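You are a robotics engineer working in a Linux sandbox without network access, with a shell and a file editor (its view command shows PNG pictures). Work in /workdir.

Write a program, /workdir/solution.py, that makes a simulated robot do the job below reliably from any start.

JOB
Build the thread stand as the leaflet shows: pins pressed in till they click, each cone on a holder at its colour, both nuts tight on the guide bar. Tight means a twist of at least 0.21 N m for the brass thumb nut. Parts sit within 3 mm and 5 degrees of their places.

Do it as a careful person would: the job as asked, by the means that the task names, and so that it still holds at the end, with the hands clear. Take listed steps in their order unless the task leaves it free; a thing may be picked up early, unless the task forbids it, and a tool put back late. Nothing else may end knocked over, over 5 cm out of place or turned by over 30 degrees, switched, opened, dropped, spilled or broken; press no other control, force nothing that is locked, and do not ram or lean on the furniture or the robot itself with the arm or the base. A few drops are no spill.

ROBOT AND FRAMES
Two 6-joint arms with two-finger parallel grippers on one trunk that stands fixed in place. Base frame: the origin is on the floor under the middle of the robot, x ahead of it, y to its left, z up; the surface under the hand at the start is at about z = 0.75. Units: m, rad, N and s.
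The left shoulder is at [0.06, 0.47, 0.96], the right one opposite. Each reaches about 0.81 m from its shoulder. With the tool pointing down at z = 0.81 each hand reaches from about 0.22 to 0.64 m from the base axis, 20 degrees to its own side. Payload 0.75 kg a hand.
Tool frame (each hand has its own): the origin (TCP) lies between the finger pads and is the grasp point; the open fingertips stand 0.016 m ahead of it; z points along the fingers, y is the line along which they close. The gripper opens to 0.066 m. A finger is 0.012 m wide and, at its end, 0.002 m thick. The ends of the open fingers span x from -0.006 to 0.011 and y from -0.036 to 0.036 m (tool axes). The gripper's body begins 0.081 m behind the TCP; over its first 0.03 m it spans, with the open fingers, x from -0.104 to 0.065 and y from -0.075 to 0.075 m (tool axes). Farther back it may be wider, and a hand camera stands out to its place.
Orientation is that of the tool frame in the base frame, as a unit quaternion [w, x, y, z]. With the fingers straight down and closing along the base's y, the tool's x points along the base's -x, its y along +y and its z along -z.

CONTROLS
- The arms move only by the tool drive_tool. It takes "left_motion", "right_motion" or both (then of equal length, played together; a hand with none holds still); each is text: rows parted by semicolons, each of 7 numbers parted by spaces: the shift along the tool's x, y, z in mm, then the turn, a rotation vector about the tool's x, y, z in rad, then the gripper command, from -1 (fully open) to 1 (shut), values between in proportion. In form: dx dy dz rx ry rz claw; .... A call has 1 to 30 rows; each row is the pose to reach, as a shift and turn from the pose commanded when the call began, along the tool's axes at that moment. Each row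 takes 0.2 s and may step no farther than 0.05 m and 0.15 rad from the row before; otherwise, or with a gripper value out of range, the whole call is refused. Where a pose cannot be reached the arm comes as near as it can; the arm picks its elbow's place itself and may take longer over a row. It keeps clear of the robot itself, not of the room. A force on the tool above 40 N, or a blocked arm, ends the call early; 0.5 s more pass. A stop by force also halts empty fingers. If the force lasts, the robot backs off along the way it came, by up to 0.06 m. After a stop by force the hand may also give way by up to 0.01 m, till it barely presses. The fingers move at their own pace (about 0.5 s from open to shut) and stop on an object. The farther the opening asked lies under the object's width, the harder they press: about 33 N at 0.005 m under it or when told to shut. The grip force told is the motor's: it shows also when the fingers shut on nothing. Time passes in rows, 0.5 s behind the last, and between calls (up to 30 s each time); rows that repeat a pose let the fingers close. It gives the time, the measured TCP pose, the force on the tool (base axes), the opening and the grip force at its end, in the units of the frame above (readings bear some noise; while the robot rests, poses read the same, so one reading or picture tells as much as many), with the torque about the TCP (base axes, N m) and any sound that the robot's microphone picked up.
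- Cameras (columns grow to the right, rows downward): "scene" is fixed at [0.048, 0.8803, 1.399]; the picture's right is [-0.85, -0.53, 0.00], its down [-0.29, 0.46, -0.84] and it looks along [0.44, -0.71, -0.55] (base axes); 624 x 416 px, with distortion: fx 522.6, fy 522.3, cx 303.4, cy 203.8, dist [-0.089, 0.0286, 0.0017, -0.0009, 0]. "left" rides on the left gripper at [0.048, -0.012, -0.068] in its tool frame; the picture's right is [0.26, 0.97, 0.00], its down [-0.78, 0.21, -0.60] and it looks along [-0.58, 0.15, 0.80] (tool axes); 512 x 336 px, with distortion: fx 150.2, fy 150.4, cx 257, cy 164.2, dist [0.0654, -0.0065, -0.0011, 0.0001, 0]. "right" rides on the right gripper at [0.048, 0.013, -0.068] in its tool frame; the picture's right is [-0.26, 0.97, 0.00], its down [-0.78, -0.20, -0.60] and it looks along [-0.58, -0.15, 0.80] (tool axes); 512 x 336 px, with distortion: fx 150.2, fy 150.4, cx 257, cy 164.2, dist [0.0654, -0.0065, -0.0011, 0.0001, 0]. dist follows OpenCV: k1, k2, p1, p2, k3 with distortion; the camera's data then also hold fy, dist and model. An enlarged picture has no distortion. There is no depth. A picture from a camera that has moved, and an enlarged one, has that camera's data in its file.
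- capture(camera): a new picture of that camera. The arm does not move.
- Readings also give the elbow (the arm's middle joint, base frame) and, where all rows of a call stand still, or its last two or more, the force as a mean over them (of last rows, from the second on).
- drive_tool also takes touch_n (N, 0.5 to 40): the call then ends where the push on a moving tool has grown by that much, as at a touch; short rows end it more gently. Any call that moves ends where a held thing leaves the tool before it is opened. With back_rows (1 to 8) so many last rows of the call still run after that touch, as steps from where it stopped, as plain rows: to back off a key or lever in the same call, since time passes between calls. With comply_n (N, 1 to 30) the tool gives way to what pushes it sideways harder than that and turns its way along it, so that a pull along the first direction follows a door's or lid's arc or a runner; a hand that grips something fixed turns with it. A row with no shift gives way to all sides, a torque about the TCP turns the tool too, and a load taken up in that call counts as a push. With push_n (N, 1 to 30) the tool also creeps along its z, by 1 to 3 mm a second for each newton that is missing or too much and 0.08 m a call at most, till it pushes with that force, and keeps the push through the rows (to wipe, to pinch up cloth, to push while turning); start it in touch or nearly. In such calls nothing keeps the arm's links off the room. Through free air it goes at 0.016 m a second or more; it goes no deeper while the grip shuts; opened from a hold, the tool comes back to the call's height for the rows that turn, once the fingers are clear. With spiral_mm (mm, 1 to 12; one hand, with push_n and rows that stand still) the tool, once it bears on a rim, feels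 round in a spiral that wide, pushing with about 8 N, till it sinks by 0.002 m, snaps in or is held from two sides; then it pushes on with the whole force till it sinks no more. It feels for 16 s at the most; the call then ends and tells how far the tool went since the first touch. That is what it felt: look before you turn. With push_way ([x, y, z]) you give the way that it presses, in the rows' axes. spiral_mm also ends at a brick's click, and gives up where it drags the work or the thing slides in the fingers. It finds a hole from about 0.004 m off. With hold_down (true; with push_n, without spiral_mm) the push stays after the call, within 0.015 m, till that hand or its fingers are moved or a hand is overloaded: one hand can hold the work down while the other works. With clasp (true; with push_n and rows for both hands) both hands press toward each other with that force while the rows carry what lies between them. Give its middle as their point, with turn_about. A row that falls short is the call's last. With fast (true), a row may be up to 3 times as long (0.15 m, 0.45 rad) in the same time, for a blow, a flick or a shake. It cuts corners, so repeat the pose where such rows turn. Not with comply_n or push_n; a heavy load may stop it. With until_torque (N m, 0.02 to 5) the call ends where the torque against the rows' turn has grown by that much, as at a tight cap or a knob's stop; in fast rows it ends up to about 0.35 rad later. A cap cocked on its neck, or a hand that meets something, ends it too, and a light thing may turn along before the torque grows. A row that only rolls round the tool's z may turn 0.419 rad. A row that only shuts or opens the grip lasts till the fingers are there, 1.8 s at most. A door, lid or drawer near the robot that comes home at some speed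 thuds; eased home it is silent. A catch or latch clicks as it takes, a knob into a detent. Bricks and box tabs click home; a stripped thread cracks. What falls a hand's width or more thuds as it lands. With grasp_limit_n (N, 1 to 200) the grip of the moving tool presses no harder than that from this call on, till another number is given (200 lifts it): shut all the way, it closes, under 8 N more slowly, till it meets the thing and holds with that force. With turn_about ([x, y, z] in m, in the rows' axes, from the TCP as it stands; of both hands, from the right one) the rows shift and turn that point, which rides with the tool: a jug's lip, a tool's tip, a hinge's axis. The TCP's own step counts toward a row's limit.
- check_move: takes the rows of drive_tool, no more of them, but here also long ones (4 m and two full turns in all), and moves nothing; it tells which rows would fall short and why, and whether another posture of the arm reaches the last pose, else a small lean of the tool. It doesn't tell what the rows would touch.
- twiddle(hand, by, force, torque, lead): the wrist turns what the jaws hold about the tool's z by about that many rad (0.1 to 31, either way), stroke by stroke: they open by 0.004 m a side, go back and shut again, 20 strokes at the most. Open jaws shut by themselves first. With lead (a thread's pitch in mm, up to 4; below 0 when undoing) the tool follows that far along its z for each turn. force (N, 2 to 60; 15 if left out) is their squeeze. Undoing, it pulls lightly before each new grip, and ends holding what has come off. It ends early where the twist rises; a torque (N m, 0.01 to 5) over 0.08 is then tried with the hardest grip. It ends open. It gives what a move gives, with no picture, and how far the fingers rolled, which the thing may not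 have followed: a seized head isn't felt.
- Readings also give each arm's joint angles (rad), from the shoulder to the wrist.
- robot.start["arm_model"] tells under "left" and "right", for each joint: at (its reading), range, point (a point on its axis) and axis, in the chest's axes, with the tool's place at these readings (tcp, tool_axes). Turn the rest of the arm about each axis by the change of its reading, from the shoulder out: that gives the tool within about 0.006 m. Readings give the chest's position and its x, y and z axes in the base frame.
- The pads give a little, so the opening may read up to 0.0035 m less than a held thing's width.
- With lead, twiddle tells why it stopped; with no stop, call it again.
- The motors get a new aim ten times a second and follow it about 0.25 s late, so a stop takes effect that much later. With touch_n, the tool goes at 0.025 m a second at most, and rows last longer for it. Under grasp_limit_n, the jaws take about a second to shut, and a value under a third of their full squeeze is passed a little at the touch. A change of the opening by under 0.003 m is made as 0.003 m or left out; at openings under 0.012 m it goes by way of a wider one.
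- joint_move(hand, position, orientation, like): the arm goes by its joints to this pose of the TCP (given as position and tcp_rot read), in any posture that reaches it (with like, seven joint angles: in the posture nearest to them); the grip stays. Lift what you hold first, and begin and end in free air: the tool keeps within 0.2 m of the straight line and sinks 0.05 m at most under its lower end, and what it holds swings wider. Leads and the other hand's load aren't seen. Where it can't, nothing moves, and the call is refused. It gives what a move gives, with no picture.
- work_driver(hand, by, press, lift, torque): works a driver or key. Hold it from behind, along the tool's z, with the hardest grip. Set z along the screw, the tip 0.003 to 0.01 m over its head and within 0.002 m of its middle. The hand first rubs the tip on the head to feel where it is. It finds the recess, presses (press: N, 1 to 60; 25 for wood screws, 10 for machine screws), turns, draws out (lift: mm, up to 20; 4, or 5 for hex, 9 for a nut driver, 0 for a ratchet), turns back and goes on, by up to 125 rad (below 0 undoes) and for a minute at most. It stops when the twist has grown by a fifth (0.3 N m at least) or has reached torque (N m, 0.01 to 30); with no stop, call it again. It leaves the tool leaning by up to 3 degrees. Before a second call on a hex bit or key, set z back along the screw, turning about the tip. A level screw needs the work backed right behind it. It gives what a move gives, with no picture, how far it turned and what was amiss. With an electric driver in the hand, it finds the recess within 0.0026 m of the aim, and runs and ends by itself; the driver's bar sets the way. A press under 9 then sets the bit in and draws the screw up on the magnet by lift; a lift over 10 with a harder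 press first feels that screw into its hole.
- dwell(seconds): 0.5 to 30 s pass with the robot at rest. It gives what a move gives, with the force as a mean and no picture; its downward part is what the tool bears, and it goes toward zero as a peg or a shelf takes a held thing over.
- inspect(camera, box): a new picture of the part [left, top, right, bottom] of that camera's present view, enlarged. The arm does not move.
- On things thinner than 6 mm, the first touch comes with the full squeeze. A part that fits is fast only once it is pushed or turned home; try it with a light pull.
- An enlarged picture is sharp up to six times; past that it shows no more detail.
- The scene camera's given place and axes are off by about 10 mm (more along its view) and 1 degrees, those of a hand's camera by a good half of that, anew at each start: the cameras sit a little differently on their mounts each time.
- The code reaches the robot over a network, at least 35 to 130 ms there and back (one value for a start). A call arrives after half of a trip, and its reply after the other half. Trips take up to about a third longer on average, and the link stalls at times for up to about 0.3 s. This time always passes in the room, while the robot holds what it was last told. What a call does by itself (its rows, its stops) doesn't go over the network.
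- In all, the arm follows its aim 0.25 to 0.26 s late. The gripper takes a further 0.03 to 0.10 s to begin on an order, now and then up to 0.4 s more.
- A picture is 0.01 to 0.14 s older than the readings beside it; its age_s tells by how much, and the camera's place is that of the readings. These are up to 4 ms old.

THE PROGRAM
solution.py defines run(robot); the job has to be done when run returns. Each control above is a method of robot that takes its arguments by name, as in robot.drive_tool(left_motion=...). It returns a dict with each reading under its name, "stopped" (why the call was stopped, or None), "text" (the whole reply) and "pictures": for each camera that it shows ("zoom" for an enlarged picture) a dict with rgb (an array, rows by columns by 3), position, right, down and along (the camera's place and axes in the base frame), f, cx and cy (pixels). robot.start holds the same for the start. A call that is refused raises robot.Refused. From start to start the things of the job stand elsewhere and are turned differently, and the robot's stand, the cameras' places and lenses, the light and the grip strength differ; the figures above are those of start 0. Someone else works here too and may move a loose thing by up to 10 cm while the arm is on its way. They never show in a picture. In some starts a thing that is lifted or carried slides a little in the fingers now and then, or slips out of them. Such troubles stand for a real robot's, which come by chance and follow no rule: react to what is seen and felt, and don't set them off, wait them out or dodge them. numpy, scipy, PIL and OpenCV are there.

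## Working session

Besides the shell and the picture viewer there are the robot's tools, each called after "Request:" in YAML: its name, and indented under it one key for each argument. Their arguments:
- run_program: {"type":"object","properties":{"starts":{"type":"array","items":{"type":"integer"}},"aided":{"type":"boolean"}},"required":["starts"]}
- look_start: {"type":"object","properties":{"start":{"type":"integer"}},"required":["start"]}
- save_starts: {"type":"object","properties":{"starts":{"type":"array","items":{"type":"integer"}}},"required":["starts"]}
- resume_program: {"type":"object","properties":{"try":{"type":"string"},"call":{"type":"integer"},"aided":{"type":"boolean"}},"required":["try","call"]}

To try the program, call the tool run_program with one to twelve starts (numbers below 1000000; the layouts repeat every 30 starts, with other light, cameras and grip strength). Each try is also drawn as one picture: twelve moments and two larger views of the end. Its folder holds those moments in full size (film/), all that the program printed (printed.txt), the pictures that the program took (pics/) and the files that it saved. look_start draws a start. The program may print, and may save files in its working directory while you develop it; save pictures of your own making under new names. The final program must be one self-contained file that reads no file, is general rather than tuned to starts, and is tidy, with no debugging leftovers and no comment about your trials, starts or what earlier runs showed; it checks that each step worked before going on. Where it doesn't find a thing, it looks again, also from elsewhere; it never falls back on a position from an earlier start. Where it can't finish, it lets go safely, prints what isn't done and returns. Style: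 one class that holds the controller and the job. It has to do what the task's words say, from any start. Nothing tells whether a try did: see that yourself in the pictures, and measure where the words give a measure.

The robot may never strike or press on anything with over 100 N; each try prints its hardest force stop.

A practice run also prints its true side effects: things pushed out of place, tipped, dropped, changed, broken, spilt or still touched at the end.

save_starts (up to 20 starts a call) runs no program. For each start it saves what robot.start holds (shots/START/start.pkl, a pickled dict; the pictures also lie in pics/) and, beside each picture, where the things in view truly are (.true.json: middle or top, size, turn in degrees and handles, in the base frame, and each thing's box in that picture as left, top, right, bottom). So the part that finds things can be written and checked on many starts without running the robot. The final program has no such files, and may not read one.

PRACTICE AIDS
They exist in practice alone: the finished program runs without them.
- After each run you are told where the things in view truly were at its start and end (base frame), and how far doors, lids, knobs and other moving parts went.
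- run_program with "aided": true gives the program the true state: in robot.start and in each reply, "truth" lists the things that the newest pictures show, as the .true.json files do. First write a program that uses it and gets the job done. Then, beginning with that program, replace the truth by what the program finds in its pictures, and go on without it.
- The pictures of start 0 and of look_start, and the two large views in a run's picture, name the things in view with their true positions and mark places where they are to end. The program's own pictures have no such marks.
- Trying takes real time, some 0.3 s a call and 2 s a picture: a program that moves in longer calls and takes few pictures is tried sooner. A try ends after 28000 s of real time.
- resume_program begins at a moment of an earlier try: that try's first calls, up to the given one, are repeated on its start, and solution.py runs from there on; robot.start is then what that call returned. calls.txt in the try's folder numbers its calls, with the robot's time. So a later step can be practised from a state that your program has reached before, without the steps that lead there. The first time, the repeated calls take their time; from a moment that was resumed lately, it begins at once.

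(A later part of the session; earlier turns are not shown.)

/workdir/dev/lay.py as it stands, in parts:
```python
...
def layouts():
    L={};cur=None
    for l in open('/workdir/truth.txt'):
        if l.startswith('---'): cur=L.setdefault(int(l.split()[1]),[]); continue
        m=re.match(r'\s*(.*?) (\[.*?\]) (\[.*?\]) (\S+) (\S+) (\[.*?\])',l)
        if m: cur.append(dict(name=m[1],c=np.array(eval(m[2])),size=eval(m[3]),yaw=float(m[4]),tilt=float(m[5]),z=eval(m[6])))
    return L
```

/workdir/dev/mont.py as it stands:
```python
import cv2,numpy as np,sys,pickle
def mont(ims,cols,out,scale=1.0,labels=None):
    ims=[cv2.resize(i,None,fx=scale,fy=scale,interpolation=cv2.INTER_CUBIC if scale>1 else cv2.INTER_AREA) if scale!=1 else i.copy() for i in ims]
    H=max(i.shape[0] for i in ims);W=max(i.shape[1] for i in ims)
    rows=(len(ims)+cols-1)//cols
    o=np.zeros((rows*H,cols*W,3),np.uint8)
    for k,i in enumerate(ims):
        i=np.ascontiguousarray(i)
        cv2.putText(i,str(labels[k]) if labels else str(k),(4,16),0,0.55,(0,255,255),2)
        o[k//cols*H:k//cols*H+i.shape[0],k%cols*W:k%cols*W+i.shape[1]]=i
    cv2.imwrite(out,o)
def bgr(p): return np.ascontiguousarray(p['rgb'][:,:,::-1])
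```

```bash
cd /workdir; cat dev/t_common.py dev/t_run.py dev/off.py; grep -v '^ *fit\|^ *#' runs/037_start18/log.txt | head -120
```

```text
    # ---- dev only
    def log(self,*a):
        print(f"{self.reading['time']:.0f} c{self.ncalls}",*a,file=LOG,flush=True)
    def state(self,arm,msg='',ref=None):
        t=self.tool(arm); L=self.reading; h=arm.hand
        if ref is None: s=f'{_r(t[:3,3]*1000)}'
        else: s=f'err {_r((t[:3,3]-ref[:3,3])*1000)} {_r(np.degrees(rotvec(t[:3,:3]@ref[:3,:3].T)))}'
        self.log(msg,s,'F',_r(self.force(arm),0),'gap',L[h+'_finger_gap'])
    def keep(self,v,tag='',**kw):
        n=self.nkept=getattr(self,'nkept',0)+1
        import pickle,os; os.makedirs('k',exist_ok=True)
        def cp(v):
            d={k:x for k,x in v.__dict__.items() if k not in('distances','fingers','rgb','colours','picture','arm')}
            return SimpleNamespace(**d,hand=v.arm.hand if hasattr(v,'arm') else 'scene',jpg=cv2.imencode('.jpg',v.rgb.astype(np.uint8),[1,97,cv2.IMWRITE_JPEG_SAMPLING_FACTOR,cv2.IMWRITE_JPEG_SAMPLING_FACTOR_444])[1])
        V=v if isinstance(v,list) else [v]
        pickle.dump(dict(views=[cp(u) for u in V],tag=tag,**kw),open(f'k/{n}.pkl','wb')); return n
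    def scene(self,P,half=52,tag='scene'):
        st=self.robot.start['pictures']['scene']
        v=SimpleNamespace(f=st['f'],fy=st['fy'],cx=st['cx'],cy=st['cy'],dist=st['dist'],pose=self.read_camera(st))
        u=project(v,np.array(P)); u=np.clip(u,[half,half*.66],[624-half,416-half*.66])
        p=self.robot.inspect(camera='scene',box=[int(x) for x in (u[0]-half,u[1]-half*.66,u[0]+half,u[1]+half*.66)])['pictures']['zoom']
        return self.keep(SimpleNamespace(rgb=p['rgb'].astype(np.float32),f=p['f'],fy=p['f'],cx=p['cx'],cy=p['cy'],dist=np.zeros(5),pose=self.read_camera(p)),tag)
    def checkpoint(self):
        import pickle,os; os.makedirs('cp',exist_ok=True)
        d={k:v for k,v in self.__dict__.items() if k not in('robot','reading')}
        d['sightings']=[(SimpleNamespace(**{k:x for k,x in v.__dict__.items() if k not in('distances','fingers','rgb','colours','picture')}),f,i) for v,f,i in self.sightings]
        pickle.dump(d,open(f'cp/{self.ncalls}.pkl','wb'))
    def of(self,kind): return [p for p in self.parts if p.kind==kind]

def _r(a,n=1): return '['+' '.join(f'{x:.{n}f}' for x in np.ravel(a))+']'
def _P(P): return 'None' if P is None else f'{_r(P[:3,3]*1000)} ax {_r(np.degrees(P[:2,2]))} yaw {np.degrees(heading(P)):.0f}'
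_fit=fit_shape; _fitb=fit_base; S=None; LOG=None
def fit_shape(views,shape,guess,frame,spread,balls=(),**kw):
    f=_fit(views,shape,guess,frame,spread,balls,**kw); kind=[k for k in SHAPES if SHAPES[k] is shape][0]
    if views and sys._getframe(1).f_code.co_name!='find':
        n=S.keep(list(views),kind,fit=(kind,guess,frame,spread,np.array(balls,np.float32),f))
        S.log(f'      #{n} {kind}',_P(f.pose),f'sh {f.share:.2f} n {f.count:.0f} st {f.strain:.1f} mv',_r((f.pose[:3,3]-guess[:3,3])*1000))
    return f
def fit_base(view,guess,frame,spread,reaches,balls=()):
    f=_fitb(view,guess,frame,spread,reaches,balls); n=S.keep(view,'base',base=(guess,frame,spread,reaches,np.array(balls,np.float32),f))
    S.log(f'      #{n} base n {f.count} sh {f.share:.2f} mv',_r(to_twist(inverse(frame)@f.pose@inverse(guess)@frame)*[1000,1000,1000,57,57,57])); return f
def _wrap(name,before=None,after=None):
    old=getattr(ThreadStandBuilder,name)
    def new(self,*a,**k):
        if before: before(self,*a,**k)
        r=old(self,*a,**k)
        if after: after(self,r,*a,**k)
        return r
    setattr(ThreadStandBuilder,name,new)
def _say(s,*a): s.log(*a); print(f"{s.reading['time']:.0f} c{s.ncalls}",*a)
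_wrap('move',after=lambda s,r,arm,*T,**k: s.state(arm,'    move',T[-1]))
_wrap('travel',after=lambda s,r,arm,T,*a,**k: s.state(arm,f'    travel {arm.hand} {_r(T[:3,3],3)} {_r(np.degrees(tool_angles(T)),0)}',T))
_wrap('grip',after=lambda s,r,arm,*T,**k: s.state(arm,'    grip'))
_wrap('peck',after=lambda s,r,arm,T,d: s.state(arm,f'   peck {r*1000:.1f}',T))
_wrap('advance',before=lambda s,k,i: (s.checkpoint(),s.log('ADVANCE',k,i)))
_wrap('place_base',before=lambda s: (s.checkpoint(),[s.log(' part',p.kind,p.colour,_P(p.pose)) for p in s.parts],s.log('base',_P(s.base))),after=lambda s,r: s.log('BASE',_P(s.base)))
_wrap('best_station',after=lambda s,r: s.log('STATION',_P(r[0]),r[1] and [_r(np.degrees(tool_angles(s.base@h)),0) for h in r[1]]))
_wrap('plan_leg',after=lambda s,r,p,g: s.log(' LEG',p.kind,_P(p.pose),r and f'cost {r.cost:.1f} {r.arm.hand} grasp {r.grasp[2,3]*1000:.0f} {_r(np.degrees(tool_angles(p.pose@r.grasp)),0)} to {r.seat} {_P(r.pose)}'))
_wrap('sits_well',after=lambda s,r,arm,p,seat: s.log('  SITS',p.kind,r,_P(inverse(s.base@seat)@p.pose)))
_wrap('push_pin',after=lambda s,r,arm,seat: s.state(arm,f'  PUSH {r}',s.holding(arm,s.base@seat)))
_wrap('find',after=lambda s,r,v,kind,col,*a: s.log('  FIND',kind,col,[_P(p) for p in r]))
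_wrap('calibrate',after=lambda s,r: s.log('   calib',_P(s.base)))
_wrap('call',after=lambda s,r,c,**k: (lambda e: e and s.log('   reply',c,e))([l for l in r['text'].split('\n') if not l.startswith(('left_','right_','chest','time')) and 'joints allow' not in l]))
def _init(self,*a):
    Exception.__init__(self,*a); _say(S,'!!',type(self).__name__,*a)
Unfinished.__init__=_init
class _Counter:
    def __init__(s,robot,start): s._r=robot; s.start=start; s.Refused=robot.Refused
    def __getattr__(s,name):
        f=getattr(s._r,name)
        def g(**k): S.ncalls+=1; return f(**k)
        return g
import sys
def run(robot):
    global S,LOG
    import time,traceback,pickle; t0=time.time(); np.set_printoptions(suppress=True,linewidth=200); LOG=open('log.txt','w')
    now=start=robot.start
    if 'RESUME' in globals(): start=pickle.load(open(f'/workdir/runs/{RESUME[0]}/start.pkl','rb'))
    pickle.dump(start,open('start.pkl','wb'))
    S=s=ThreadStandBuilder(_Counter(robot,start)); s.ncalls=0
    if 'RESUME' in globals():
        s.__dict__.update(pickle.load(open(f'/workdir/runs/{RESUME[0]}/cp/{RESUME[1]}.pkl','rb'))); s.reading=now
        if 'left_position' not in now: s.reading=start; s.call('dwell',seconds=0.5)
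    try: main(s,s.arms['right'],s.arms['left'])
    except Exception: print(traceback.format_exc()[-900:]); s.log(traceback.format_exc())
    s.checkpoint(); print('done',{k:sum(p.done for p in s.of(k)) for k in SEATS},'wall',int(time.time()-t0),'cpu',int(time.process_time()),'sim',s.reading['time'])
import sys,pickle,glob,os
sys.path.insert(0,'/workdir/dev')
src=''.join(open(f).read() for f in sorted(glob.glob('/workdir/src/*.py')) if not os.path.basename(f).startswith('z'))
exec(compile(src,'/workdir/dev/_all.py','exec')); open('/workdir/dev/_all.py','w').write(src)
from mont import mont
class Fake:
    def __init__(s,n): s.start=pickle.load(open(f'/workdir/shots/{n}/start.pkl','rb'))
def builder(n): return ThreadStandBuilder(Fake(n))
def bgr(v): return np.ascontiguousarray(v.rgb.astype(np.uint8)[:,:,::-1])
def draw(v,uv,ok=None,scale=2,im=None,col=None):
    if im is None: im=cv2.resize(bgr(v),None,fx=scale,fy=scale,interpolation=cv2.INTER_CUBIC)
    for i,q in enumerate(np.reshape(uv,(-1,2))):
        if abs(q).max()<3000: cv2.circle(im,tuple(int(x) for x in ((q+.5)*scale-.5)*16),int(16*1.2),col or ((0,255,0) if ok is None or ok[i] else (0,0,255)),-1,cv2.LINE_AA,4)
    return im
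np.set_printoptions(suppress=True,linewidth=170)
def over(v,kind,P,im=None,scale=1,col=(0,255,0),balls=()):
    if im is None: im=cv2.resize(bgr(v),None,fx=scale,fy=scale,interpolation=cv2.INTER_CUBIC)
    e,w=usable_edges(v,SHAPES[kind] if isinstance(kind,str) else kind,P,balls)
    for q in project(v,e[:,:3]): cv2.circle(im,tuple(int(x) for x in ((q+.5)*scale-.5)*16),10,col,-1,cv2.LINE_AA,4)
    return im
def rep(f):
    return f'{np.round(f.pose[:3,3]*1000,1)} ax {np.round(np.degrees(f.pose[:2,2]),1)} yaw {np.degrees(heading(f.pose)):.1f} share {f.share:.2f} n {f.count:.0f} strain {f.strain:.1f} doubt {np.round(f.doubt[:3]*1000,2)} {np.round(np.degrees(f.doubt[3:]),2)}'
def load_survey(run):
    n=int(run.split('start')[-1]); s=builder(n%30); d=pickle.load(open(run+'/survey.pkl','rb'))
    s.arms=d['arms']; s.stations=d['stations']; s.sightings=d['sightings']; s.base=s.stations[-1]
    for v in d['views']: v.rgb=v.rgb.astype(np.float32)
    return s,d['views']
def mosaic(views,z=TABLE):
    P=level_grid(z).reshape(-1,3); A=[]
    for v in views:
        ok=unhidden(v,P,()); c=np.full((len(P),3),np.nan); u=project(v,P[ok])
        c[ok]=np.stack([ndimage.map_coordinates(v.rgb[...,k],u[:,::-1].T,order=1) for k in range(3)],1)*205/v.white; A.append(c)
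    import warnings; warnings.simplefilter('ignore')
    return np.ascontiguousarray(np.nan_to_num(np.nanmedian(A,0)).clip(0,255).reshape(*GRID.shape[:2],3).astype(np.uint8)[::-1,::-1,::-1])
def gpx(p,k=1): return (int((GRID.shape[1]-1-(p[1]-GRID[0,0,1])/CELL+.5)*k),int((GRID.shape[0]-1-(p[0]-GRID[0,0,0])/CELL+.5)*k))
def load_kept(run,i):
    d=pickle.load(open(f'{run}/k/{i}.pkl','rb'))
    for v in d['views']: v.rgb=cv2.imdecode(v.jpg,1).astype(np.float32)
    return d
def load_cp(run,c):
    class F: start=pickle.load(open(f'{run}/start.pkl','rb'))
    s=ThreadStandBuilder(F); s.__dict__.update(pickle.load(open(f'{run}/cp/{c}.pkl','rb'))); s.clear_of_robot=lambda *a:True; return s
def of(s,k): return [p for p in s.parts if p.kind==k]
3 c1     travel left [0.370 0.420 1.080] [-6 17 -0] err [0.7 -0.1 -0.8] [0.2 0.0 -0.2] F [5 -1 4] gap 0.0659
6 c2     travel right [0.370 -0.420 1.080] [6 17 0] err [0.7 0.7 -0.5] [-0.3 0.0 0.0] F [5 1 2] gap 0.0659
10 c4     travel left [0.349 0.043 1.060] [-16 17 -0] err [-0.6 -1.2 -2.3] [0.2 0.2 -0.1] F [-4 8 -4] gap 0.0659
10 c5       #1 base n 239 sh 0.98 mv [0.2 -6.5 2.4 0.3 -0.7 -2.1]
10 c5    calib [378.8 -50.7 750.0] ax [0.0 0.0] yaw -92
15 c6     travel left [0.415 0.097 1.010] [-99 29 0] err [-0.4 -0.2 1.1] [0.0 0.2 0.3] F [6 -5 1] gap 0.0659
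15 c7       #2 base n 270 sh 0.99 mv [-2.7 -0.4 2.0 1.3 -0.8 0.9]
15 c7    calib [386.2 -42.1 750.0] ax [0.0 0.0] yaw -90
18 c8     travel left [0.353 0.039 1.010] [-69 6 0] err [0.7 0.5 -2.6] [0.1 -0.3 -0.2] F [8 -10 2] gap 0.0659
18 c9       #3 base n 294 sh 0.97 mv [-1.7 -1.3 1.6 0.1 0.3 0.0]
18 c9    calib [387.3 -45.5 750.0] ax [0.0 0.0] yaw -90
23 c10     travel left [0.290 0.015 1.010] [17 14 0] err [0.3 0.4 0.4] [0.2 -0.0 0.0] F [5 -11 2] gap 0.0659
23 c11       #4 base n 282 sh 0.97 mv [-1.5 0.6 -0.3 0.1 0.1 0.1]
23 c11    calib [390.3 -46.6 750.0] ax [0.0 0.0] yaw -89
28 c12     travel left [0.260 0.132 1.030] [-46 37 -0] err [1.1 -1.4 -1.3] [-0.1 0.2 -0.2] F [2 -6 2] gap 0.0659
28 c13       #5 base n 317 sh 0.98 mv [-1.6 -1.6 0.6 -0.0 -0.0 -0.0]
28 c13    calib [390.3 -46.4 750.0] ax [0.0 0.0] yaw -89
31 c14     travel left [0.291 0.306 1.020] [-18 9 -0] err [1.0 -0.6 1.5] [-0.3 -0.3 -0.1] F [1 -1 -2] gap 0.0659
33 c16     travel left [0.504 0.419 1.020] [-39 9 -0] err [-1.9 0.9 -1.8] [0.1 0.3 0.4] F [-8 -0 -3] gap 0.0659
36 c19     travel left [0.370 0.420 1.080] [-6 17 -0] err [-1.5 2.0 -0.2] [0.2 0.1 0.0] F [6 -0 3] gap 0.0659
39 c20     travel right [0.291 -0.090 1.060] [18 17 0] err [1.2 -0.9 0.2] [-0.1 -0.1 0.0] F [-2 -5 -3] gap 0.0659
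39 c21       #6 base n 320 sh 0.98 mv [-0.2 -0.6 -5.0 -3.0 3.2 0.6]
39 c21    calib [389.6 -46.8 750.0] ax [0.0 0.0] yaw -90
43 c22     travel right [0.407 -0.196 1.010] [92 29 0] err [-1.2 0.6 -3.8] [-0.3 0.6 0.1] F [-1 0 0] gap 0.0659
43 c23       #7 base n 297 sh 0.98 mv [4.9 1.6 5.6 0.3 0.5 -0.7]
43 c23    calib [387.4 -48.2 750.0] ax [0.0 0.0] yaw -90
47 c24     travel right [0.386 -0.078 1.010] [64 6 0] err [-0.0 -0.8 0.2] [-0.3 -0.0 0.1] F [7 8 2] gap 0.0659
47 c25       #8 base n 280 sh 0.97 mv [0.6 -0.6 0.2 0.3 -0.2 0.1]
47 c25    calib [387.6 -48.0 750.0] ax [0.0 0.0] yaw -90
51 c26     travel right [0.320 -0.033 1.010] [-22 14 0] err [1.2 0.3 0.1] [0.0 -0.3 -0.1] F [-4 -8 -2] gap 0.0659
51 c27       #9 base n 293 sh 0.97 mv [-0.1 1.4 0.8 -0.1 0.1 0.0]
51 c27    calib [388.3 -47.6 750.0] ax [0.0 0.0] yaw -90
56 c28     travel right [0.260 -0.203 1.030] [41 37 -0] err [-1.2 0.4 -1.8] [-0.0 0.1 0.0] F [3 3 2] gap 0.0659
56 c29       #10 base n 316 sh 0.97 mv [0.4 0.6 1.0 -0.1 0.0 0.0]
56 c29    calib [388.4 -47.6 750.0] ax [0.0 0.0] yaw -90
59 c30     travel right [0.292 -0.305 1.020] [18 9 0] err [-0.3 1.0 -0.7] [0.0 -0.0 0.0] F [-3 -2 -2] gap 0.0659
62 c32     travel right [0.503 -0.417 1.020] [39 9 0] err [0.3 0.1 1.3] [0.0 -0.3 -0.3] F [-6 0 -2] gap 0.0659
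62 c33   FIND holder grey ['[317.5 173.9 757.2] ax [0.0 0.0] yaw 0', '[398.4 174.1 756.8] ax [0.0 0.0] yaw 0', '[514.1 165.7 760.6] ax [0.0 0.0] yaw 0', '[235.9 158.5 783.9] ax [5.5 52.4] yaw -96']
62 c33   FIND cone red ['[346.3 265.8 757.0] ax [0.0 0.0] yaw 0']
62 c33   FIND cone yellow ['[238.7 264.8 757.8] ax [0.0 0.0] yaw 0']
62 c33   FIND cone green ['[502.9 307.7 754.8] ax [21.4 13.0] yaw 31']
62 c33   FIND cone blue ['[246.8 414.5 773.0] ax [-2.6 -34.4] yaw -94']
62 c33  part pin grey [339.1 -300.8 760.0] ax [0.0 0.0] yaw -96
62 c33  part pin grey [334.4 -345.6 760.0] ax [0.0 0.0] yaw -96
62 c33  part pin grey [329.7 -390.3 760.0] ax [0.0 0.0] yaw -96
62 c33  part pin grey [325.0 -435.1 760.0] ax [0.0 0.0] yaw -96
62 c33  part mast grey [318.6 -495.7 758.0] ax [0.0 0.0] yaw -96
62 c33  part mast grey [311.9 -559.4 758.0] ax [0.0 0.0] yaw -96
62 c33  part bar grey [220.0 -420.0 768.0] ax [0.0 0.0] yaw -96
62 c33  part nut yellow [277.4 -380.8 758.0] ax [0.0 0.0] yaw -96
62 c33  part nut yellow [271.1 -440.5 758.0] ax [0.0 0.0] yaw -96
62 c33  part holder grey [317.5 173.9 757.2] ax [0.0 0.0] yaw 0
62 c33  part holder grey [398.4 174.1 756.8] ax [0.0 0.0] yaw 0
62 c33  part holder grey [514.1 165.7 760.6] ax [0.0 0.0] yaw 0
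62 c33  part holder grey [235.9 158.5 783.9] ax [5.5 52.4] yaw -96
62 c33  part cone red [346.3 265.8 757.0] ax [0.0 0.0] yaw 0
62 c33  part cone yellow [238.7 264.8 757.8] ax [0.0 0.0] yaw 0
62 c33  part cone green [502.9 307.7 754.8] ax [21.4 13.0] yaw 31
62 c33  part cone blue [246.8 414.5 773.0] ax [-2.6 -34.4] yaw -94
62 c33 base [388.4 -47.6 750.0] ax [0.0 0.0] yaw -90
62 c33 STATION [388.4 -47.6 750.0] ax [0.0 0.0] yaw -90 None
62 c33 BASE [388.4 -47.6 750.0] ax [0.0 0.0] yaw -90
62 c33 ADVANCE pin 0
62 c33  LEG pin [339.1 -300.8 760.0] ax [0.0 0.0] yaw -96 cost 3.4 right grasp 64 [84 20 0] to 0 [375.0 60.4 756.0] ax [-0.0 -0.0] yaw -120
75 c34     travel right [0.337 -0.316 0.896] [84 20 0] err [0.2 -2.4 0.2] [0.0 0.2 0.0] F [4 1 -2] gap 0.0319
75 c36       #11 pin [340.1 -305.9 760.2] ax [-0.3 -0.1] yaw -96 sh 0.97 n 95 st 1.2 mv [1.0 -5.1 0.2]
76 c37     move err [-1.2 -0.8 -1.2] [0.1 0.2 0.0] F [1 -1 3] gap 0.0319
76 c38       #12 pin [339.9 -305.8 760.1] ax [-0.3 -0.3] yaw -96 sh 1.00 n 96 st 0.3 mv [-0.3 0.1 -0.1]
78 c39     move err [-1.2 -1.2 0.3] [-0.2 -0.1 -0.1] F [1 -0 2] gap 0.0319
79 c40     move err [-0.4 0.6 0.2] [0.3 0.1 0.1] F [-4 -1 0] gap 0.0319
80 c41     grip [339.5 -305.7 824.5] F [-3 -1 1] gap 0.0104
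82 c42     move err [1.4 0.1 -0.4] [-0.3 0.1 0.0] F [-0 1 -4] gap 0.0104
82 c43       #13 pin [340.5 -306.7 800.1] ax [-0.7 0.6] yaw -96 sh 0.93 n 63 st 1.6 mv [-0.6 -0.5 0.2]
87 c44     travel right [0.376 0.060 0.844] [60 21 1] err [0.2 0.9 -2.1] [0.1 0.0 0.0] F [0 1 2] gap 0.0104
87 c45       #14 base n 62 sh 1.00 mv [-2.0 0.2 0.9 -0.1 -0.1 -0.0]
87 c46       #15 pin [376.2 61.6 777.4] ax [-0.4 -0.9] yaw -120 sh 0.97 n 60 st 1.3 mv [1.0 0.1 -0.5]
87 c46       #16 base n 22 sh 0.79 mv [0.2 0.3 -0.0 0.0 0.0 0.1]
88 c47     move err [0.4 0.5 0.3] [0.3 -0.1 -0.2] F [-5 -8 1] gap 0.0104
88 c48       #17 pin [373.8 61.6 773.8] ax [-0.1 -0.4] yaw -120 sh 0.95 n 59 st 0.4 mv [0.0 -0.1 -0.4]
88 c48       #18 base n 20 sh 0.87 mv [-0.3 -0.4 0.0 0.0 -0.0 -0.0]
91 c49    peck 0.9 err [-0.4 -0.7 -0.9] [-0.0 -0.2 0.1] F [-2 -3 8] gap 0.0104
91 c50       #19 pin [372.6 60.1 766.1] ax [-0.3 0.1] yaw -120 sh 0.98 n 62 st 0.5 mv [-0.2 0.4 0.1]
91 c50       #20 base n 11 sh 0.58 mv [0.2 0.7 -0.0 0.0 0.0 -0.0]
94 c51    peck 3.0 err [-0.7 -0.7 -3.0] [0.0 0.1 0.1] F [-5 -8 4] gap 0.0104
94 c52       #21 pin [373.6 61.6 764.0] ax [-0.7 -0.4] yaw -120 sh 0.95 n 60 st 0.5 mv [0.8 0.4 0.1]
94 c52       #22 base n 12 sh 0.63 mv [-0.5 -0.2 0.0 0.0 -0.0 -0.0]
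97 c54   PUSH False err [0.8 -0.3 4.1] [0.5 -0.7 -0.3] F [-1 -4 9] gap 0.0104
98 c55     move err [-0.1 0.1 0.1] [-0.1 -0.1 -0.0] F [-4 -9 1] gap 0.0104
99 c56     grip [374.2 61.5 825.7] F [-5 -8 0] gap 0.0325
101 c57     move err [-1.3 -0.8 -0.9] [-0.2 0.1 -0.1] F [6 10 -2] gap 0.0325
102 c58     grip [368.0 51.8 866.6] F [5 9 -2] gap 0.0
103 c59     move err [0.0 -1.0 0.4] [0.1 -0.0 0.0] F [-5 -9 -0] gap 0.0
103 c60       #23 base n 87 sh 0.95 mv [0.3 -0.0 0.8 -0.2 -0.1 0.1]
103 c61       #24 pin [373.1 61.0 762.7] ax [0.5 0.1] yaw -120 sh 0.95 n 120 st 1.3 mv [-0.0 0.3 -1.2]
104 c62     move err [-0.9 -0.6 -0.7] [-0.2 0.1 0.1] F [-3 -4 4] gap 0.0
105 c63     move err [1.1 2.8 1.5] [0.3 -0.2 0.2] F [-6 -9 0] gap 0.0
106 c64     move err [-0.5 -0.0 0.8] [-0.0 0.2 -0.1] F [7 10 -2] gap 0.0
112 c67     move err [0.7 0.2 3.4] [0.1 -0.3 0.1] F [1 2 -4] gap 0.0
112 c68     move err [-0.3 -2.5 -4.1] [-0.2 0.4 -0.2] F [-4 -6 -1] gap 0.0
112 c69       #25 base n 84 sh 0.93 mv [-0.2 -0.0 -0.0 -0.2 -0.0 0.1]
112 c70       #26 pin [373.1 61.1 760.7] ax [0.0 -0.7] yaw -120 sh 0.93 n 116 st 1.8 mv [0.2 0.5 -1.1]
114 c71     move err [0.6 -0.9 0.8] [0.1 -0.2 -0.1] F [2 1 2] gap 0.0
114 c72     move err [0.0 0.8 1.0] [-0.1 -0.1 0.2] F [-6 -9 0] gap 0.0
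115 c73     move err [-0.1 1.3 0.2] [-0.1 -0.1 0.1] F [5 9 -2] gap 0.0
119 c75    reply drive_tool ['heard: snap']
121 c76     move err [-0.3 0.2 2.8] [0.3 -0.2 -0.2] F [1 2 -4] gap 0.0
121 c76 ADVANCE pin 1
121 c76  LEG pin [334.4 -345.6 760.0] ax [0.0 0.0] yaw -96 cost 3.3 right grasp 64 [84 10 -0] to 1 [373.3 -11.6 756.2] ax [-0.0 0.2] yaw -120
125 c77     travel right [0.334 -0.353 0.896] [84 10 -0] err [-0.1 -1.2 -0.8] [-0.1 0.0 0.2] F [5 2 -2] gap 0.0319
125 c79       #27 pin [335.6 -350.7 760.4] ax [-0.4 -0.1] yaw -96 sh 0.92 n 109 st 1.3 mv [1.2 -5.2 0.4]
126 c80     move err [0.3 -0.6 -0.1] [-0.0 0.2 0.1] F [1 1 3] gap 0.0319
126 c81       #28 pin [335.3 -350.6 759.9] ax [-0.4 -0.1] yaw -96 sh 0.93 n 120 st 0.3 mv [-0.3 0.2 -0.5]
128 c82     move err [0.4 -0.1 -0.3] [0.1 0.1 0.2] F [2 0 3] gap 0.0319
129 c83     grip [335.3 -350.8 823.3] F [2 -0 4] gap 0.0104
131 c84     move err [1.0 1.1 1.0] [-0.3 -0.2 0.1] F [0 1 -4] gap 0.0104
131 c85       #29 pin [336.6 -349.7 801.1] ax [-0.9 0.3] yaw -96 sh 0.99 n 59 st 1.2 mv [-0.3 0.2 0.5]
136 c86     travel right [0.374 -0.012 0.843] [60 10 0] err [0.5 -0.4 -1.2] [0.0 0.1 -0.1] F [1 -0 2] gap 0.0104
136 c87       #30 base n 117 sh 1.00 mv [0.7 -0.1 0.4 -0.1 -0.1 -0.1]
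136 c88       #31 pin [373.9 -12.2 777.9] ax [-0.1 -0.3] yaw -120 sh 0.97 n 53 st 1.0 mv [0.1 -0.2 -1.1]
136 c88       #32 base n 15 sh 0.83 mv [-0.2 0.1 0.0 0.0 0.0 -0.2]
```

```bash
cd /workdir; cat src/a4_maps.py; cat dev/lay.py; ls runs/037_start18; ls shots/18/pics
```

```text
# -------------------------------------------------------------------- colours, and the table from above

# Log ratios of red and of blue to green, against white.
TINTS = {"red": (1.05, 0.06), "yellow": (0.12, -0.95), "green": (-0.8, -0.45), "blue": (-0.44, 0.6),
         "cloth": (0.17, 0.56), "wood": (0.16, -0.27), "grey": (-0.02, 0.03)}
THREADS = ("red", "yellow", "green", "blue")

CELL = 0.004
GRID = np.stack(np.meshgrid(np.arange(0.1, 0.8, CELL), np.arange(-0.76, 0.76, CELL), indexing="ij"), -1)

# What flat things look like from above: colour, weight, middle and half sizes of a patch in mm.
BASE_PATCHES = [("white", 4.5, 0, 0, 155, 67), ("white", -4, 0, 0, 171, 83)]
BASE_PATCHES += [(colour, 0.5, *mark[:2] * 1000, 20, 7) for colour, mark in zip(THREADS, MARKS)]
BOARD_PATCHES = [("wood", 5.2, -1, 57, 154, 80), ("wood", -5, -1, 57, 170, 96), ("grey", 0.5, 0, 0, 150, 12)]
LEAFLET_PATCHES = [("white", 1, 30, 0, 30, 210), ("grey", 0.8, 30, 0, 30, 210), ("cloth", -1, 30, 0, 30, 210),
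                   ("white", -1, -12, 0, 12, 210), ("cloth", 0.5, -12, 0, 12, 210), ("cloth", 0.4, 15, -235, 15, 20)]

# Where the parts on the right-hand board are delivered, in mm in the board's frame.
DELIVERED = {"pin": [(x, 106, 10) for x in (-131, -86, -41, 4)], "mast": [(65, 106, 8), (129, 106, 8)],
             "bar": [(0, 0, 18)], "nut": [(-45, 53, 8), (15, 53, 8)]}

# The tilts from upright, in degrees, at which a part may rest.
RESTS = {"cone": (0, 96.7, 53), "holder": (0, 110, 180), "nut": (0, 90, 180), "pin": (90,), "mast": (0, 90)}


def tint(rgb):
    level = np.log(rgb + 6)
    return level[..., [0, 2]] - level[..., [1]]


def colour_mask(view, name):
    """The pixels of a view that have one of the TINTS, or are white."""
    if not hasattr(view, "colours"):
        smooth = cv2.GaussianBlur(view.rgb, (0, 0), 0.8)
        apart = cdist((tint(smooth) - tint(view.white)).reshape(-1, 2), list(TINTS.values()))
        names = np.array([*TINTS, "white"])
        nearest = apart.argmin(1).reshape(smooth.shape[:2])
        nearest[(names[nearest] == "grey") & (smooth.mean(2) > 0.68 * view.white.mean())] = len(TINTS)
        view.colours = {name: (nearest == k).astype(np.float32) for k, name in enumerate(names)}
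    return view.colours[name]


def colour_at(views, name, points):
    """For each view and point: how far the point shows a colour, nan where it is not seen."""
    flat, shares = points.reshape(-1, 3), []
    for view in views:
        seen, share = unhidden(view, flat, ()), np.full(len(flat), np.nan)
        share[seen] = ndimage.map_coordinates(colour_mask(view, name), project(view, flat[seen])[:, ::-1].T, order=1)
        shares.append(share.reshape(points.shape[:-1]))
    return np.array(shares)


def seen_mean(shares, axis=0, unseen=0.0):
    count = np.isfinite(shares).sum(axis)
    return np.where(count > 0, np.nansum(shares, axis) / np.maximum(count, 1), unseen)


def level_grid(z):
    return np.dstack([GRID, np.full(GRID.shape[:2], z)])


def match_flat(views, patches, z, yaws):
    """Where a flat thing at the level z matches the views best: the score, and its pose on the table."""
    maps = {name: seen_mean(colour_at(views, name, level_grid(z))).astype(np.float32)
            for name in {patch[0] for patch in patches}}
    half = max(int((np.hypot(abs(x) + dx, abs(y) + dy)) / 1000 / CELL) for _, _, x, y, dx, dy in patches) + 1
    window = (np.indices((2 * half + 1,) * 2).transpose(1, 2, 0) - half) * CELL * 1000
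    best = -np.inf, None
    for yaw in yaws:
        local, kernels = window @ rotation(UP * yaw)[:2, :2], dict.fromkeys(maps, 0)
        for name, weight, *box in patches:
            cover = np.clip((box[2:] - np.abs(local - box[:2])) / (CELL * 1000) + 0.5, 0, 1).prod(2)
            kernels[name] = kernels[name] + weight * cover / cover.sum()
        score = sum(cv2.filter2D(maps[name], -1, kernels[name].astype(np.float32), borderType=cv2.BORDER_CONSTANT)
                    for name in maps)
        if score.max() > best[0]:
            best = score.max(), flat_pose(*GRID.reshape(-1, 2)[score.argmax()], yaw)
    return best


def resting(kind, tilt, yaw, middle=(0, 0), level=TABLE):
    """The pose of a part on a level, with its top tilted towards yaw and its middle over a point."""
    shape, rot = SHAPES[kind], rotation(UP * yaw) @ rotation([0, np.radians(tilt), 0])
    return pose(rot, [*(middle - rot[:2, 2] * shape.height / 2), level - (shape.grid @ rot[2]).min()])


def middle_of(kind, place):
    return apply(place, UP * SHAPES[kind].height / 2)


def outline_scores(views, kind, colour, middles, axes):
    """How well a colour fills the outline of a part, and no more, for each of its middles and axes."""
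    shape = SHAPES[kind]
    z = np.linspace(0.15, 0.85, 4) * shape.height
    radius, spine = np.interp(z, shape.z, shape.half_x)[:, None], axes[:, None] * (z - shape.height / 2)[:, None]
    total, weights = 0, 0.5
    for view in views:
        sight = middles - view.pose[:3, 3]
        side = unit(np.cross(axes, sight))[:, None]
        along, facing = np.cross(unit(sight), side[:, 0])[:, None], np.abs((unit(sight) * axes).sum(1))[:, None, None]
        ends = [[-1], [1]] * (axes[:, None] * shape.height / 2 + along * (facing * radius[[0, -1]] + 0.007))
        points = [spine + side * offset for offset in (0.65 * radius, -0.65 * radius, radius + 0.007, -radius - 0.007)]
        shares = colour_at([view], colour, middles[:, None] + np.hstack([*points, ends]))[0]
        weight = np.isfinite(shares).mean(1) ** 4 * (0.35 / np.linalg.norm(sight, axis=1)) ** 2
        total = total + weight * (seen_mean(shares[:, :8], 1) - seen_mean(shares[:, 8:], 1))
        weights = weights + weight
    return total / weights


def search_part(views, kind, colour, zone):
    """Scores and poses at which a part may rest within a zone of the GRID, the best first."""
    middles, places = [], []
    for tilt in RESTS[kind]:
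        turns = [resting(kind, tilt, yaw, level=TABLE + 0.004) for yaw in np.arange(16 if tilt % 180 else 1) * np.pi / 8]
        spots = level_grid(middle_of(kind, turns[0])[2])[zone & (np.indices(zone.shape).sum(0) % 2 == 0)]
        shares = seen_mean(colour_at(views, colour, spots))
        for spot in spots[np.argsort(-shares)[:min((shares > 0.4).sum(), 2000 if len(turns) == 1 else 250)]]:
            middles += [spot] * len(turns)
            places += [shifted(turn, spot * [1, 1, 0]) for turn in turns]
    if not places:
        return []
    scores = outline_scores(views, kind, colour, np.array(middles), np.array(places)[:, :3, 2])
    return [(scores[k], places[k]) for k in np.argsort(-scores) if scores[k] > 0.2]


def settled(kind, place):
    """A fitted pose without the turns that the part's shape or its rest on a level leaves no room for."""
    axis = place[:3, 2]
    if tilt_of(place) < 0.05:
        return flat_pose(*place[:2, 3], heading(place) if KINDS[kind].spins < 24 else 0, place[2, 3])
    if KINDS[kind].spins < 24:
        return place
    return pose(rotation(UP * np.arctan2(axis[1], axis[0])) @ rotation([0, tilt_of(place), 0]), place[:3, 3])
import re,numpy as np
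def layouts():
    L={};cur=None
    for l in open('/workdir/truth.txt'):
        if l.startswith('---'): cur=L.setdefault(int(l.split()[1]),[]); continue
        m=re.match(r'\s*(.*?) (\[.*?\]) (\[.*?\]) (\S+) (\S+) (\[.*?\])',l)
        if m: cur.append(dict(name=m[1],c=np.array(eval(m[2])),size=eval(m[3]),yaw=float(m[4]),tilt=float(m[5]),z=eval(m[6])))
    return L
calls.txt
cp
film
film.png
k
log.txt
pics
printed.txt
solution.py
start.pkl
000_left.json
000_left.png
000_left.true.json
000_right.json
000_right.png
000_right.true.json
000_scene.json
000_scene.png
000_scene.true.json
```

```bash
cd /workdir; cat src/a2_shapes.py
```

```text
# -------------------------------------------------------------------- shapes of the parts

def make_shape(profile, rings=(), spacing=0.004):
    """A solid from its sections (z, half width, squareness[, half length]) in mm, foot first.

    rings are circles (x, z, radius, facing up or down) on its flat faces.
    """
    table = np.array([(*row, row[1])[:4] if len(row) > 2 else (*row, 0, row[1]) for row in profile], float)
    z, half_y, square, half_x = (table * [0.001, 0.001, 1, 0.001]).T
    angle = np.arange(32) * np.pi / 16
    circle = np.c_[np.cos(angle), np.sin(angle)]
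    outline = np.where(square[:, None, None] > 0, circle / np.abs(circle).max(1)[:, None], circle)
    grid = np.dstack([outline * np.c_[half_x, half_y][:, None], np.tile(z[:, None], 32)])
    ahead = np.roll(grid, -1, 1)
    faces = unit(np.cross(ahead[:-1] - grid[1:], ahead[1:] - grid[:-1]))
    capped = np.concatenate([np.tile(-UP, (1, 32, 1)), faces, np.tile(UP, (1, 32, 1))])
    segments = np.vstack([np.dstack([grid, ahead, capped[:-1], capped[1:]]).reshape(-1, 12),
                          np.dstack([grid[:-1], grid[1:], np.roll(faces, 1, 1), faces]).reshape(-1, 12)])
    edges = []
    for a, b, one, other in segments.reshape(-1, 4, 3):
        count = int(np.ceil(np.linalg.norm(b - a) / spacing))
        if count and one @ other < 0.9999:
            edge = line_edge(a, b, count, 0.5 / count)
            edges.append(np.c_[edge, np.tile(np.r_[one, other, np.linalg.norm(b - a) / count], (count, 1))])
    for x, height, radius, facing in rings:
        edge = ring_edge(np.array([x, 0, height]) / 1000, radius / 1000, 24)
        edges.append(np.c_[edge, np.tile(np.r_[facing * UP, -facing * UP * 1e-3, radius / 3800], (24, 1))])
    return SimpleNamespace(z=z + 1e-7 * np.arange(len(z)), half_x=half_x, half_y=half_y, square=square,
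                           height=z[-1], edges=np.vstack(edges), grid=grid)


def inside(shape, points, skin):
    """Whether points, in the shape's frame, lie deeper in it than skin."""
    x, y, z = np.moveaxis(points, -1, 0)
    deep = np.ones(z.shape, bool)
    for level in (z - skin, z + skin):
        u = np.abs(x) / np.maximum(np.interp(level, shape.z, shape.half_x, 0, 0) - skin, 1e-9)
        v = np.abs(y) / np.maximum(np.interp(level, shape.z, shape.half_y, 0, 0) - skin, 1e-9)
        deep &= np.where(np.interp(level, shape.z, shape.square) > 0.5, np.maximum(u, v), np.hypot(u, v)) < 1
    return deep


def visible_edges(shape, place, eye):
    """The outlines and sharp edges of a shape at a place as seen from eye, and the length of each."""
    edges = shape.edges
    sight = unit(apply(inverse(place), eye) - edges[:, :3])
    one, other = (sight * edges[:, 6:9]).sum(1) > 0, (sight * edges[:, 9:12]).sum(1) > 0
    sharp = (edges[:, 6:9] * edges[:, 9:12]).sum(1) < 0.78
    painted = np.linalg.norm(edges[:, 9:12], axis=1) < 0.5
    keep = np.where(painted, one, (one != other) | (sharp & one))
    edges, sight = edges[keep], sight[keep]
    steps = np.geomspace(0.0006, 0.12, 30)
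    clear = ~inside(shape, edges[:, None, :3] + sight[:, None] * steps[:, None], 0.0002).any(1)
    return moved_edge(place, edges[clear, :6]), edges[clear, 12]


SHAPES = {
    "pin": make_shape([(0, 2.3), (1.2, 3.5), (10, 3.5), (10, 6), (75.7, 6), (80, 4)], spacing=0.002),
    "holder": make_shape([(0, 30), (4, 30), (4, 19.8), (39.5, 16.6), (43, 14)], [(0, 43, 6.45, 1), (0, 0, 6.45, -1)]),
    "cone": make_shape([(0, 26.7), (9, 24.2), (11.3, 27.3), (21, 27.2), (95.8, 18.5), (95.8, 14.9), (106, 13.8)],
                       [(0, 106, 11.3, 1), (0, 0, 24, -1)]),
    "mast": make_shape([(0, 7, 1), (185.8, 7, 1), (185.8, 3), (204.5, 3), (206, 2.15)]),
    "bar": make_shape([(0, 12, 1, 150), (8, 12, 1, 150)],
                      [(x, 8, 4, 1) for x in (-135, 135)] + [(x, 8, 7, 1) for x in (-99, -33, 33, 99)], 0.008),
    "stud": make_shape([(-12, 3), (-1.5, 3), (0, 2.15)], spacing=0.001),
    "nut": make_shape([(0, 8), (5.2, 8), (7.6, 13.7), (16.4, 13.7), (17.5, 12.7)],
                      [(0, 17.5, 3.3, 1), (0, 0, 3.3, -1)], 0.002),
}


# -------------------------------------------------------------------- fitting shapes to pictures

def finger_mask(view):
    """The pixels that the gripper's own fingers cover."""
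    mask = np.zeros(view.rgb.shape[:2], np.uint8)
    outline = np.array(FINGER) / 1000
    for side in (-1, 1):
        points = apply(view.tool, (outline + [0, view.gap / 2, 0]) * [1, side, 1])
        hull = cv2.convexHull(np.clip(project(view, points), -5000, 5000).astype(np.int32))
        cv2.fillConvexPoly(mask, hull, 1)
    return mask


def edge_distances(view):
    """For each of 8 directions, how many pixels it is to the nearest edge that runs that way."""
    if not hasattr(view, "distances"):
        smooth = cv2.GaussianBlur(view.rgb, (0, 0), 1.1)
        gx, gy = (cv2.Sobel(smooth, cv2.CV_32F, k, 1 - k) for k in (1, 0))
        xx, yy, xy = ((a * b).sum(2) for a, b in ((gx, gx), (gy, gy), (gx, gy)))
        angle, size = 0.5 * np.arctan2(2 * xy, xx - yy), 4 * np.sqrt(xx + yy)
        floor = max(np.percentile(size, 25), 6)
        edges = cv2.Canny((size * np.cos(angle)).astype(np.int16), (size * np.sin(angle)).astype(np.int16),
                          2.5 * floor, 5 * floor, L2gradient=True) > 0
        view.noise = floor / 32
        view.distances = np.array([
            cv2.distanceTransform((~(edges & (np.cos(2 * angle - k * np.pi / 4) > 0.77))).astype(np.uint8),
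                                  cv2.DIST_L2, 3) for k in range(8)])
    return view.distances


def unhidden(view, points, balls):
    """Which points a view shows, past the fingers and the balls."""
    eye, pixels = view.pose[:3, 3], project(view, points)
    if not hasattr(view, "fingers"):
        view.fingers = finger_mask(view)
    keep = in_picture(view, pixels) & (apply(inverse(view.pose), points)[:, 2] > 0.02)
    keep[keep] = view.fingers[tuple(pixels[keep, ::-1].astype(int).T)] == 0
    if len(balls):
        keep &= ~in_the_way(eye, points, balls)
    return keep


def usable_edges(view, shape, place, balls):
    """The edges of a shape that a view can show, with their weights."""
    edge, length = visible_edges(shape, place, view.pose[:3, 3])
    keep = unhidden(view, edge[:, :3], balls)
    edge, length = edge[keep], length[keep]
    ends = [project(view, edge[:, :3] + t * edge[:, 3:] * length[:, None]) for t in (0, 1)]
    return edge, np.minimum(np.linalg.norm(ends[1] - ends[0], axis=1) / 5, 1)


def fit_base(view, guess, frame, spread, reaches, balls=()):
    """The pose of the base near guess that fits a view, and the edge points that were found."""
    light, spread, x = view.rgb.min(2), np.array(spread, float), np.zeros(6)

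    def placed(x):
        return frame @ from_twist(x * spread) @ inverse(frame) @ guess

    for reach in reaches:
        edge = BASE_EDGES[unhidden(view, apply(placed(x), BASE_EDGES[:, :3]), balls)]
        if len(edge) < 4:
            return SimpleNamespace(pose=guess, count=0, share=0.0)
        pixels, normals = edge_pixels(view, moved_edge(placed(x), edge))
        found, strength = find_steps(light, pixels, normals, reach)
        miss, step = ((found - pixels) * normals).sum(1), np.zeros(6)
        slope = np.stack([((project(view, apply(placed(x + d), edge[:, :3])) - pixels) * normals).sum(1) / 0.01
                          for d in 0.01 * np.eye(6)], 1)
        for width in reach * np.geomspace(1, 0.25, 7):
            trust = (strength > 6) / (1 + ((miss - slope @ step) / width) ** 2) ** 2
            step = np.linalg.solve(slope.T @ (slope * trust[:, None]) + np.eye(6), slope.T @ (trust * miss) - x)
        x = x + step
    good = (strength > 6) & (np.abs(miss - slope @ step) < 0.5 * reach)
    return SimpleNamespace(pose=placed(x), count=good.sum(), share=good.mean(), points=edge[good, :3],
                           pixels=found[good], normals=normals[good])


def fit_shape(views, shape, guess, frame, spread, balls=(), seed=0):
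    """The pose of a shape near guess that best explains the edges in the views.

    spread tells how far it may lie off, along and about the axes of frame. The result holds the
    pose, the share of the shape's edges that were found there, and how many these are.
    """
    random, spread = np.random.default_rng(seed), np.array(spread, float)

    def placed(x):
        return frame @ from_twist(x * spread) @ inverse(frame) @ guess

    def linearised(x):
        rows = []
        for view in views:
            edge, weight = usable_edges(view, shape, placed(x), balls)
            pixels, normals = edge_pixels(view, edge)
            local = apply(inverse(placed(x)), edge[:, :3])
            slopes = [(project(view, apply(placed(x + d), local)) - pixels) / 0.01 for d in 0.01 * np.eye(6)]
            if len(edge):
                rows.append((view, pixels, normals, np.stack(slopes, -1), weight))
        return rows

    x, cloud = np.zeros(6), random.normal(size=(2400, 6)) * 1.2
    for shrink in 0.6 ** np.arange(7):
        rows, cost, total = linearised(x), np.zeros(len(cloud)), 1e-9
        for view, pixels, normals, slopes, weight in rows:
            maps = edge_distances(view)
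            way = np.round(np.arctan2(normals[:, 1], normals[:, 0]) * 8 / np.pi).astype(int) % 8
            alike = np.maximum(normals @ normals.T, -normals @ normals.T) > 0.85
            weight = weight / (alike @ weight + 1) ** 0.6
            pick = np.argsort(random.random(len(weight)) / (weight + 1e-9))[:130]
            weight, way = weight * weight.sum() / (weight[pick].sum() + 1e-9), way[pick]
            moved = (pixels[pick, :, None] + slopes[pick] @ (cloud - x).T + 0.5).astype(int)
            distance = maps[way[:, None], np.clip(moved[:, 1], 0, maps.shape[1] - 1),
                            np.clip(moved[:, 0], 0, maps.shape[2] - 1)]
            limit = np.clip(0.5 * shrink * np.sqrt((slopes ** 2).sum(2).mean()), 2.5, 14)
            cost += weight[pick] @ np.minimum(distance / limit, 1)
            total += weight[pick].sum()
        best = cloud[np.argsort(cost / total + 0.004 * (cloud ** 2).sum(1))[:40]]
        x = best[0]
        cloud = np.vstack([best, best[random.integers(0, 40, 900)] + 0.3 * shrink * random.normal(size=(900, 6))
                           + 0.3 * (best[random.integers(0, 40, 900)] - best[random.integers(0, 40, 900)])])

    share, count, doubt = 0.0, 0.0, np.eye(6)
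    for reach in (3, 2, 2):
        rows = linearised(x)
        if not rows:
            break
        miss, slope, weight, strong = [], [], [], []
        for view, pixels, normals, slopes, weights in rows:
            found, strength = find_steps(view.rgb, pixels, normals, reach)
            miss.append(((found - pixels) * normals).sum(1))
            slope.append((slopes * normals[:, :, None]).sum(1))
            weight.append(weights)
            strong.append(strength > 2.5 * view.noise)
        miss, slope, weight, strong = (np.concatenate(rows) for rows in (miss, slope, weight, strong))
        step = np.zeros(6)
        for _ in range(5):
            trust = weight * strong / (1 + ((miss - slope @ step) / (0.35 * reach)) ** 2) ** 2
            doubt = np.linalg.inv(slope.T @ (slope * trust[:, None]) + np.eye(6))
            step = doubt @ (slope.T @ (trust * miss) - x)
        x = x + step
        count = (weight * strong * (np.abs(miss - slope @ step) < 1.2)).sum()
        share = count / (weight.sum() + 1e-9)
    return SimpleNamespace(pose=placed(x), share=share, count=count, strain=np.linalg.norm(x * (spread > 0)),
                           doubt=np.sqrt(np.diag(doubt)) * spread)
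```

```bash
cd /workdir; python3 -c "
import sys; sys.path.insert(0,'dev')
from lay import *
for t in layouts()[18]: print(t['name'],t['c'],t['size'],t['yaw'],t['tilt'])"; grep -n 'Setback\|Unfinished\|LEG\|SITS\|PUSH\|snap\|FIND' runs/037_start18/log.txt | cut -c1-190 | tail -40
```

```text
thread stand base [ 0.391 -0.046  0.778] [0.31, 0.134, 0.056] -89.0 0.0
cone holder [0.24  0.175 0.779] [0.06, 0.06, 0.043] -90.0 0.0
red thread cone [0.347 0.267 0.811] [0.055, 0.055, 0.106] -46.0 0.0
cone holder [0.32  0.175 0.779] [0.06, 0.06, 0.043] -90.0 0.0
yellow thread cone [0.24  0.265 0.811] [0.055, 0.055, 0.106] -90.0 0.0
cone holder [0.4   0.175 0.779] [0.06, 0.06, 0.043] -90.0 0.0
green thread cone [0.516 0.321 0.807] [0.055, 0.055, 0.106] 74.0 12.0
cone holder [0.517 0.168 0.779] [0.06, 0.06, 0.043] -2.0 0.0
blue thread cone [0.244 0.367 0.803] [0.055, 0.055, 0.106] 16.0 0.0
square mast [ 0.323 -0.5    0.861] [0.014, 0.014, 0.206] -96.0 0.0
square mast [ 0.317 -0.563  0.861] [0.014, 0.014, 0.206] -96.0 0.0
thread guide bar [ 0.224 -0.425  0.772] [0.3, 0.024, 0.008] -96.0 0.0
spool pin [ 0.343 -0.305  0.8  ] [0.012, 0.012, 0.08] -96.0 0.0
spool pin [ 0.339 -0.349  0.8  ] [0.012, 0.012, 0.08] -96.0 0.0
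spool pin [ 0.334 -0.394  0.8  ] [0.012, 0.012, 0.08] -96.0 0.0
spool pin [ 0.329 -0.439  0.8  ] [0.012, 0.012, 0.08] -96.0 0.0
38:62 c33   FIND holder grey ['[317.5 173.9 757.2] ax [0.0 0.0] yaw 0', '[398.4 174.1 756.8] ax [0.0 0.0] yaw 0', '[514.1 165.7 760.6] ax [0.0 0.0] yaw 0', '[235.9 158.5 783.9] ax [5.5 52.4]
39:62 c33   FIND cone red ['[346.3 265.8 757.0] ax [0.0 0.0] yaw 0']
40:62 c33   FIND cone yellow ['[238.7 264.8 757.8] ax [0.0 0.0] yaw 0']
41:62 c33   FIND cone green ['[502.9 307.7 754.8] ax [21.4 13.0] yaw 31']
42:62 c33   FIND cone blue ['[246.8 414.5 773.0] ax [-2.6 -34.4] yaw -94']
64:62 c33  LEG pin [339.1 -300.8 760.0] ax [0.0 0.0] yaw -96 cost 3.4 right grasp 64 [84 20 0] to 0 [375.0 60.4 756.0] ax [-0.0 -0.0] yaw -120
87:97 c54   PUSH False err [0.8 -0.3 4.1] [0.5 -0.7 -0.3] F [-1 -4 9] gap 0.0104
105:119 c75    reply drive_tool ['heard: snap']
108:121 c76  LEG pin [334.4 -345.6 760.0] ax [0.0 0.0] yaw -96 cost 3.3 right grasp 64 [84 10 -0] to 1 [373.3 -11.6 756.2] ax [-0.0 0.2] yaw -120
142:157 c104   PUSH False err [1.4 1.4 4.0] [-0.0 -0.2 0.3] F [-2 -0 10] gap 0.0106
153:170 c116    reply drive_tool ['heard: snap']
156:171 c117  LEG pin [329.7 -390.3 760.0] ax [0.0 0.0] yaw -96 cost 3.5 right grasp 64 [-81 20 -0] to 2 [374.2 -83.4 756.8] ax [-0.2 0.0] yaw 45
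178:205 c139   PUSH False err [0.2 1.2 3.5] [0.1 -0.6 0.0] F [0 2 13] gap 0.0106
188:217 c150    reply drive_tool ['heard: snap']
191:218 c151  LEG pin [325.0 -435.1 760.0] ax [0.0 0.0] yaw -96 cost 4.7 right grasp 60 [-111 38 0] to 3 [375.4 -155.6 756.5] ax [-0.2 -0.1] yaw 165
219:264 c178   PUSH False err [2.6 0.5 1.9] [-0.3 -1.5 -0.2] F [2 2 17] gap 0.0108
245:297 c209 !! Setback a pin does not click
249:301 c211  LEG pin [375.2 -156.9 757.9] ax [1.0 -1.1] yaw 165 cost 3.2 right grasp 64 [44 10 1] to 3 [374.7 -156.6 756.3] ax [-0.3 0.4] yaw 165
310:354 c254 !! Setback a pin does not find its hole
328:370 c268   PUSH False err [2.0 1.3 3.7] [-0.3 0.1 -0.1] F [0 -0 14] gap 0.0106
339:383 c280    reply drive_tool ['heard: snap']
342:385 c282  LEG holder [317.5 173.9 757.2] ax [0.0 0.0] yaw 0 cost 7.7 right grasp 34 [45 35 0] to 3 [375.4 -159.5 766.1] ax [0.1 0.0] yaw 105
373:413 c306   SITS holder True [-0.5 0.3 0.7] ax [-0.1 0.0] yaw -0
375:413 c306  LEG holder [514.1 165.7 760.6] ax [0.0 0.0] yaw 0 cost 5.3 left grasp 34 [-60 25 0] to 2 [374.4 -87.6 766.0] ax [-0.3 0.3] yaw -0
404:445 c330   SITS holder True [-0.2 -0.1 0.4] ax [-0.3 0.2] yaw 0
406:445 c330  LEG holder [398.4 174.1 756.8] ax [0.0 0.0] yaw 0 cost 3.5 left grasp 34 [30 15 0] to 1 [375.8 -14.1 766.4] ax [0.0 -0.1] yaw -90
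433:474 c353   SITS holder True [0.1 0.2 0.7] ax [-0.2 -0.2] yaw 0
435:474 c353  LEG holder [235.9 158.5 783.9] ax [5.5 52.4] yaw -96 None
436:474 c353 !! Unfinished a holder is out of reach
450:    raise Unfinished(f"a {kind} is out of reach")
451:<run_path>.Unfinished: a holder is out of reach
```

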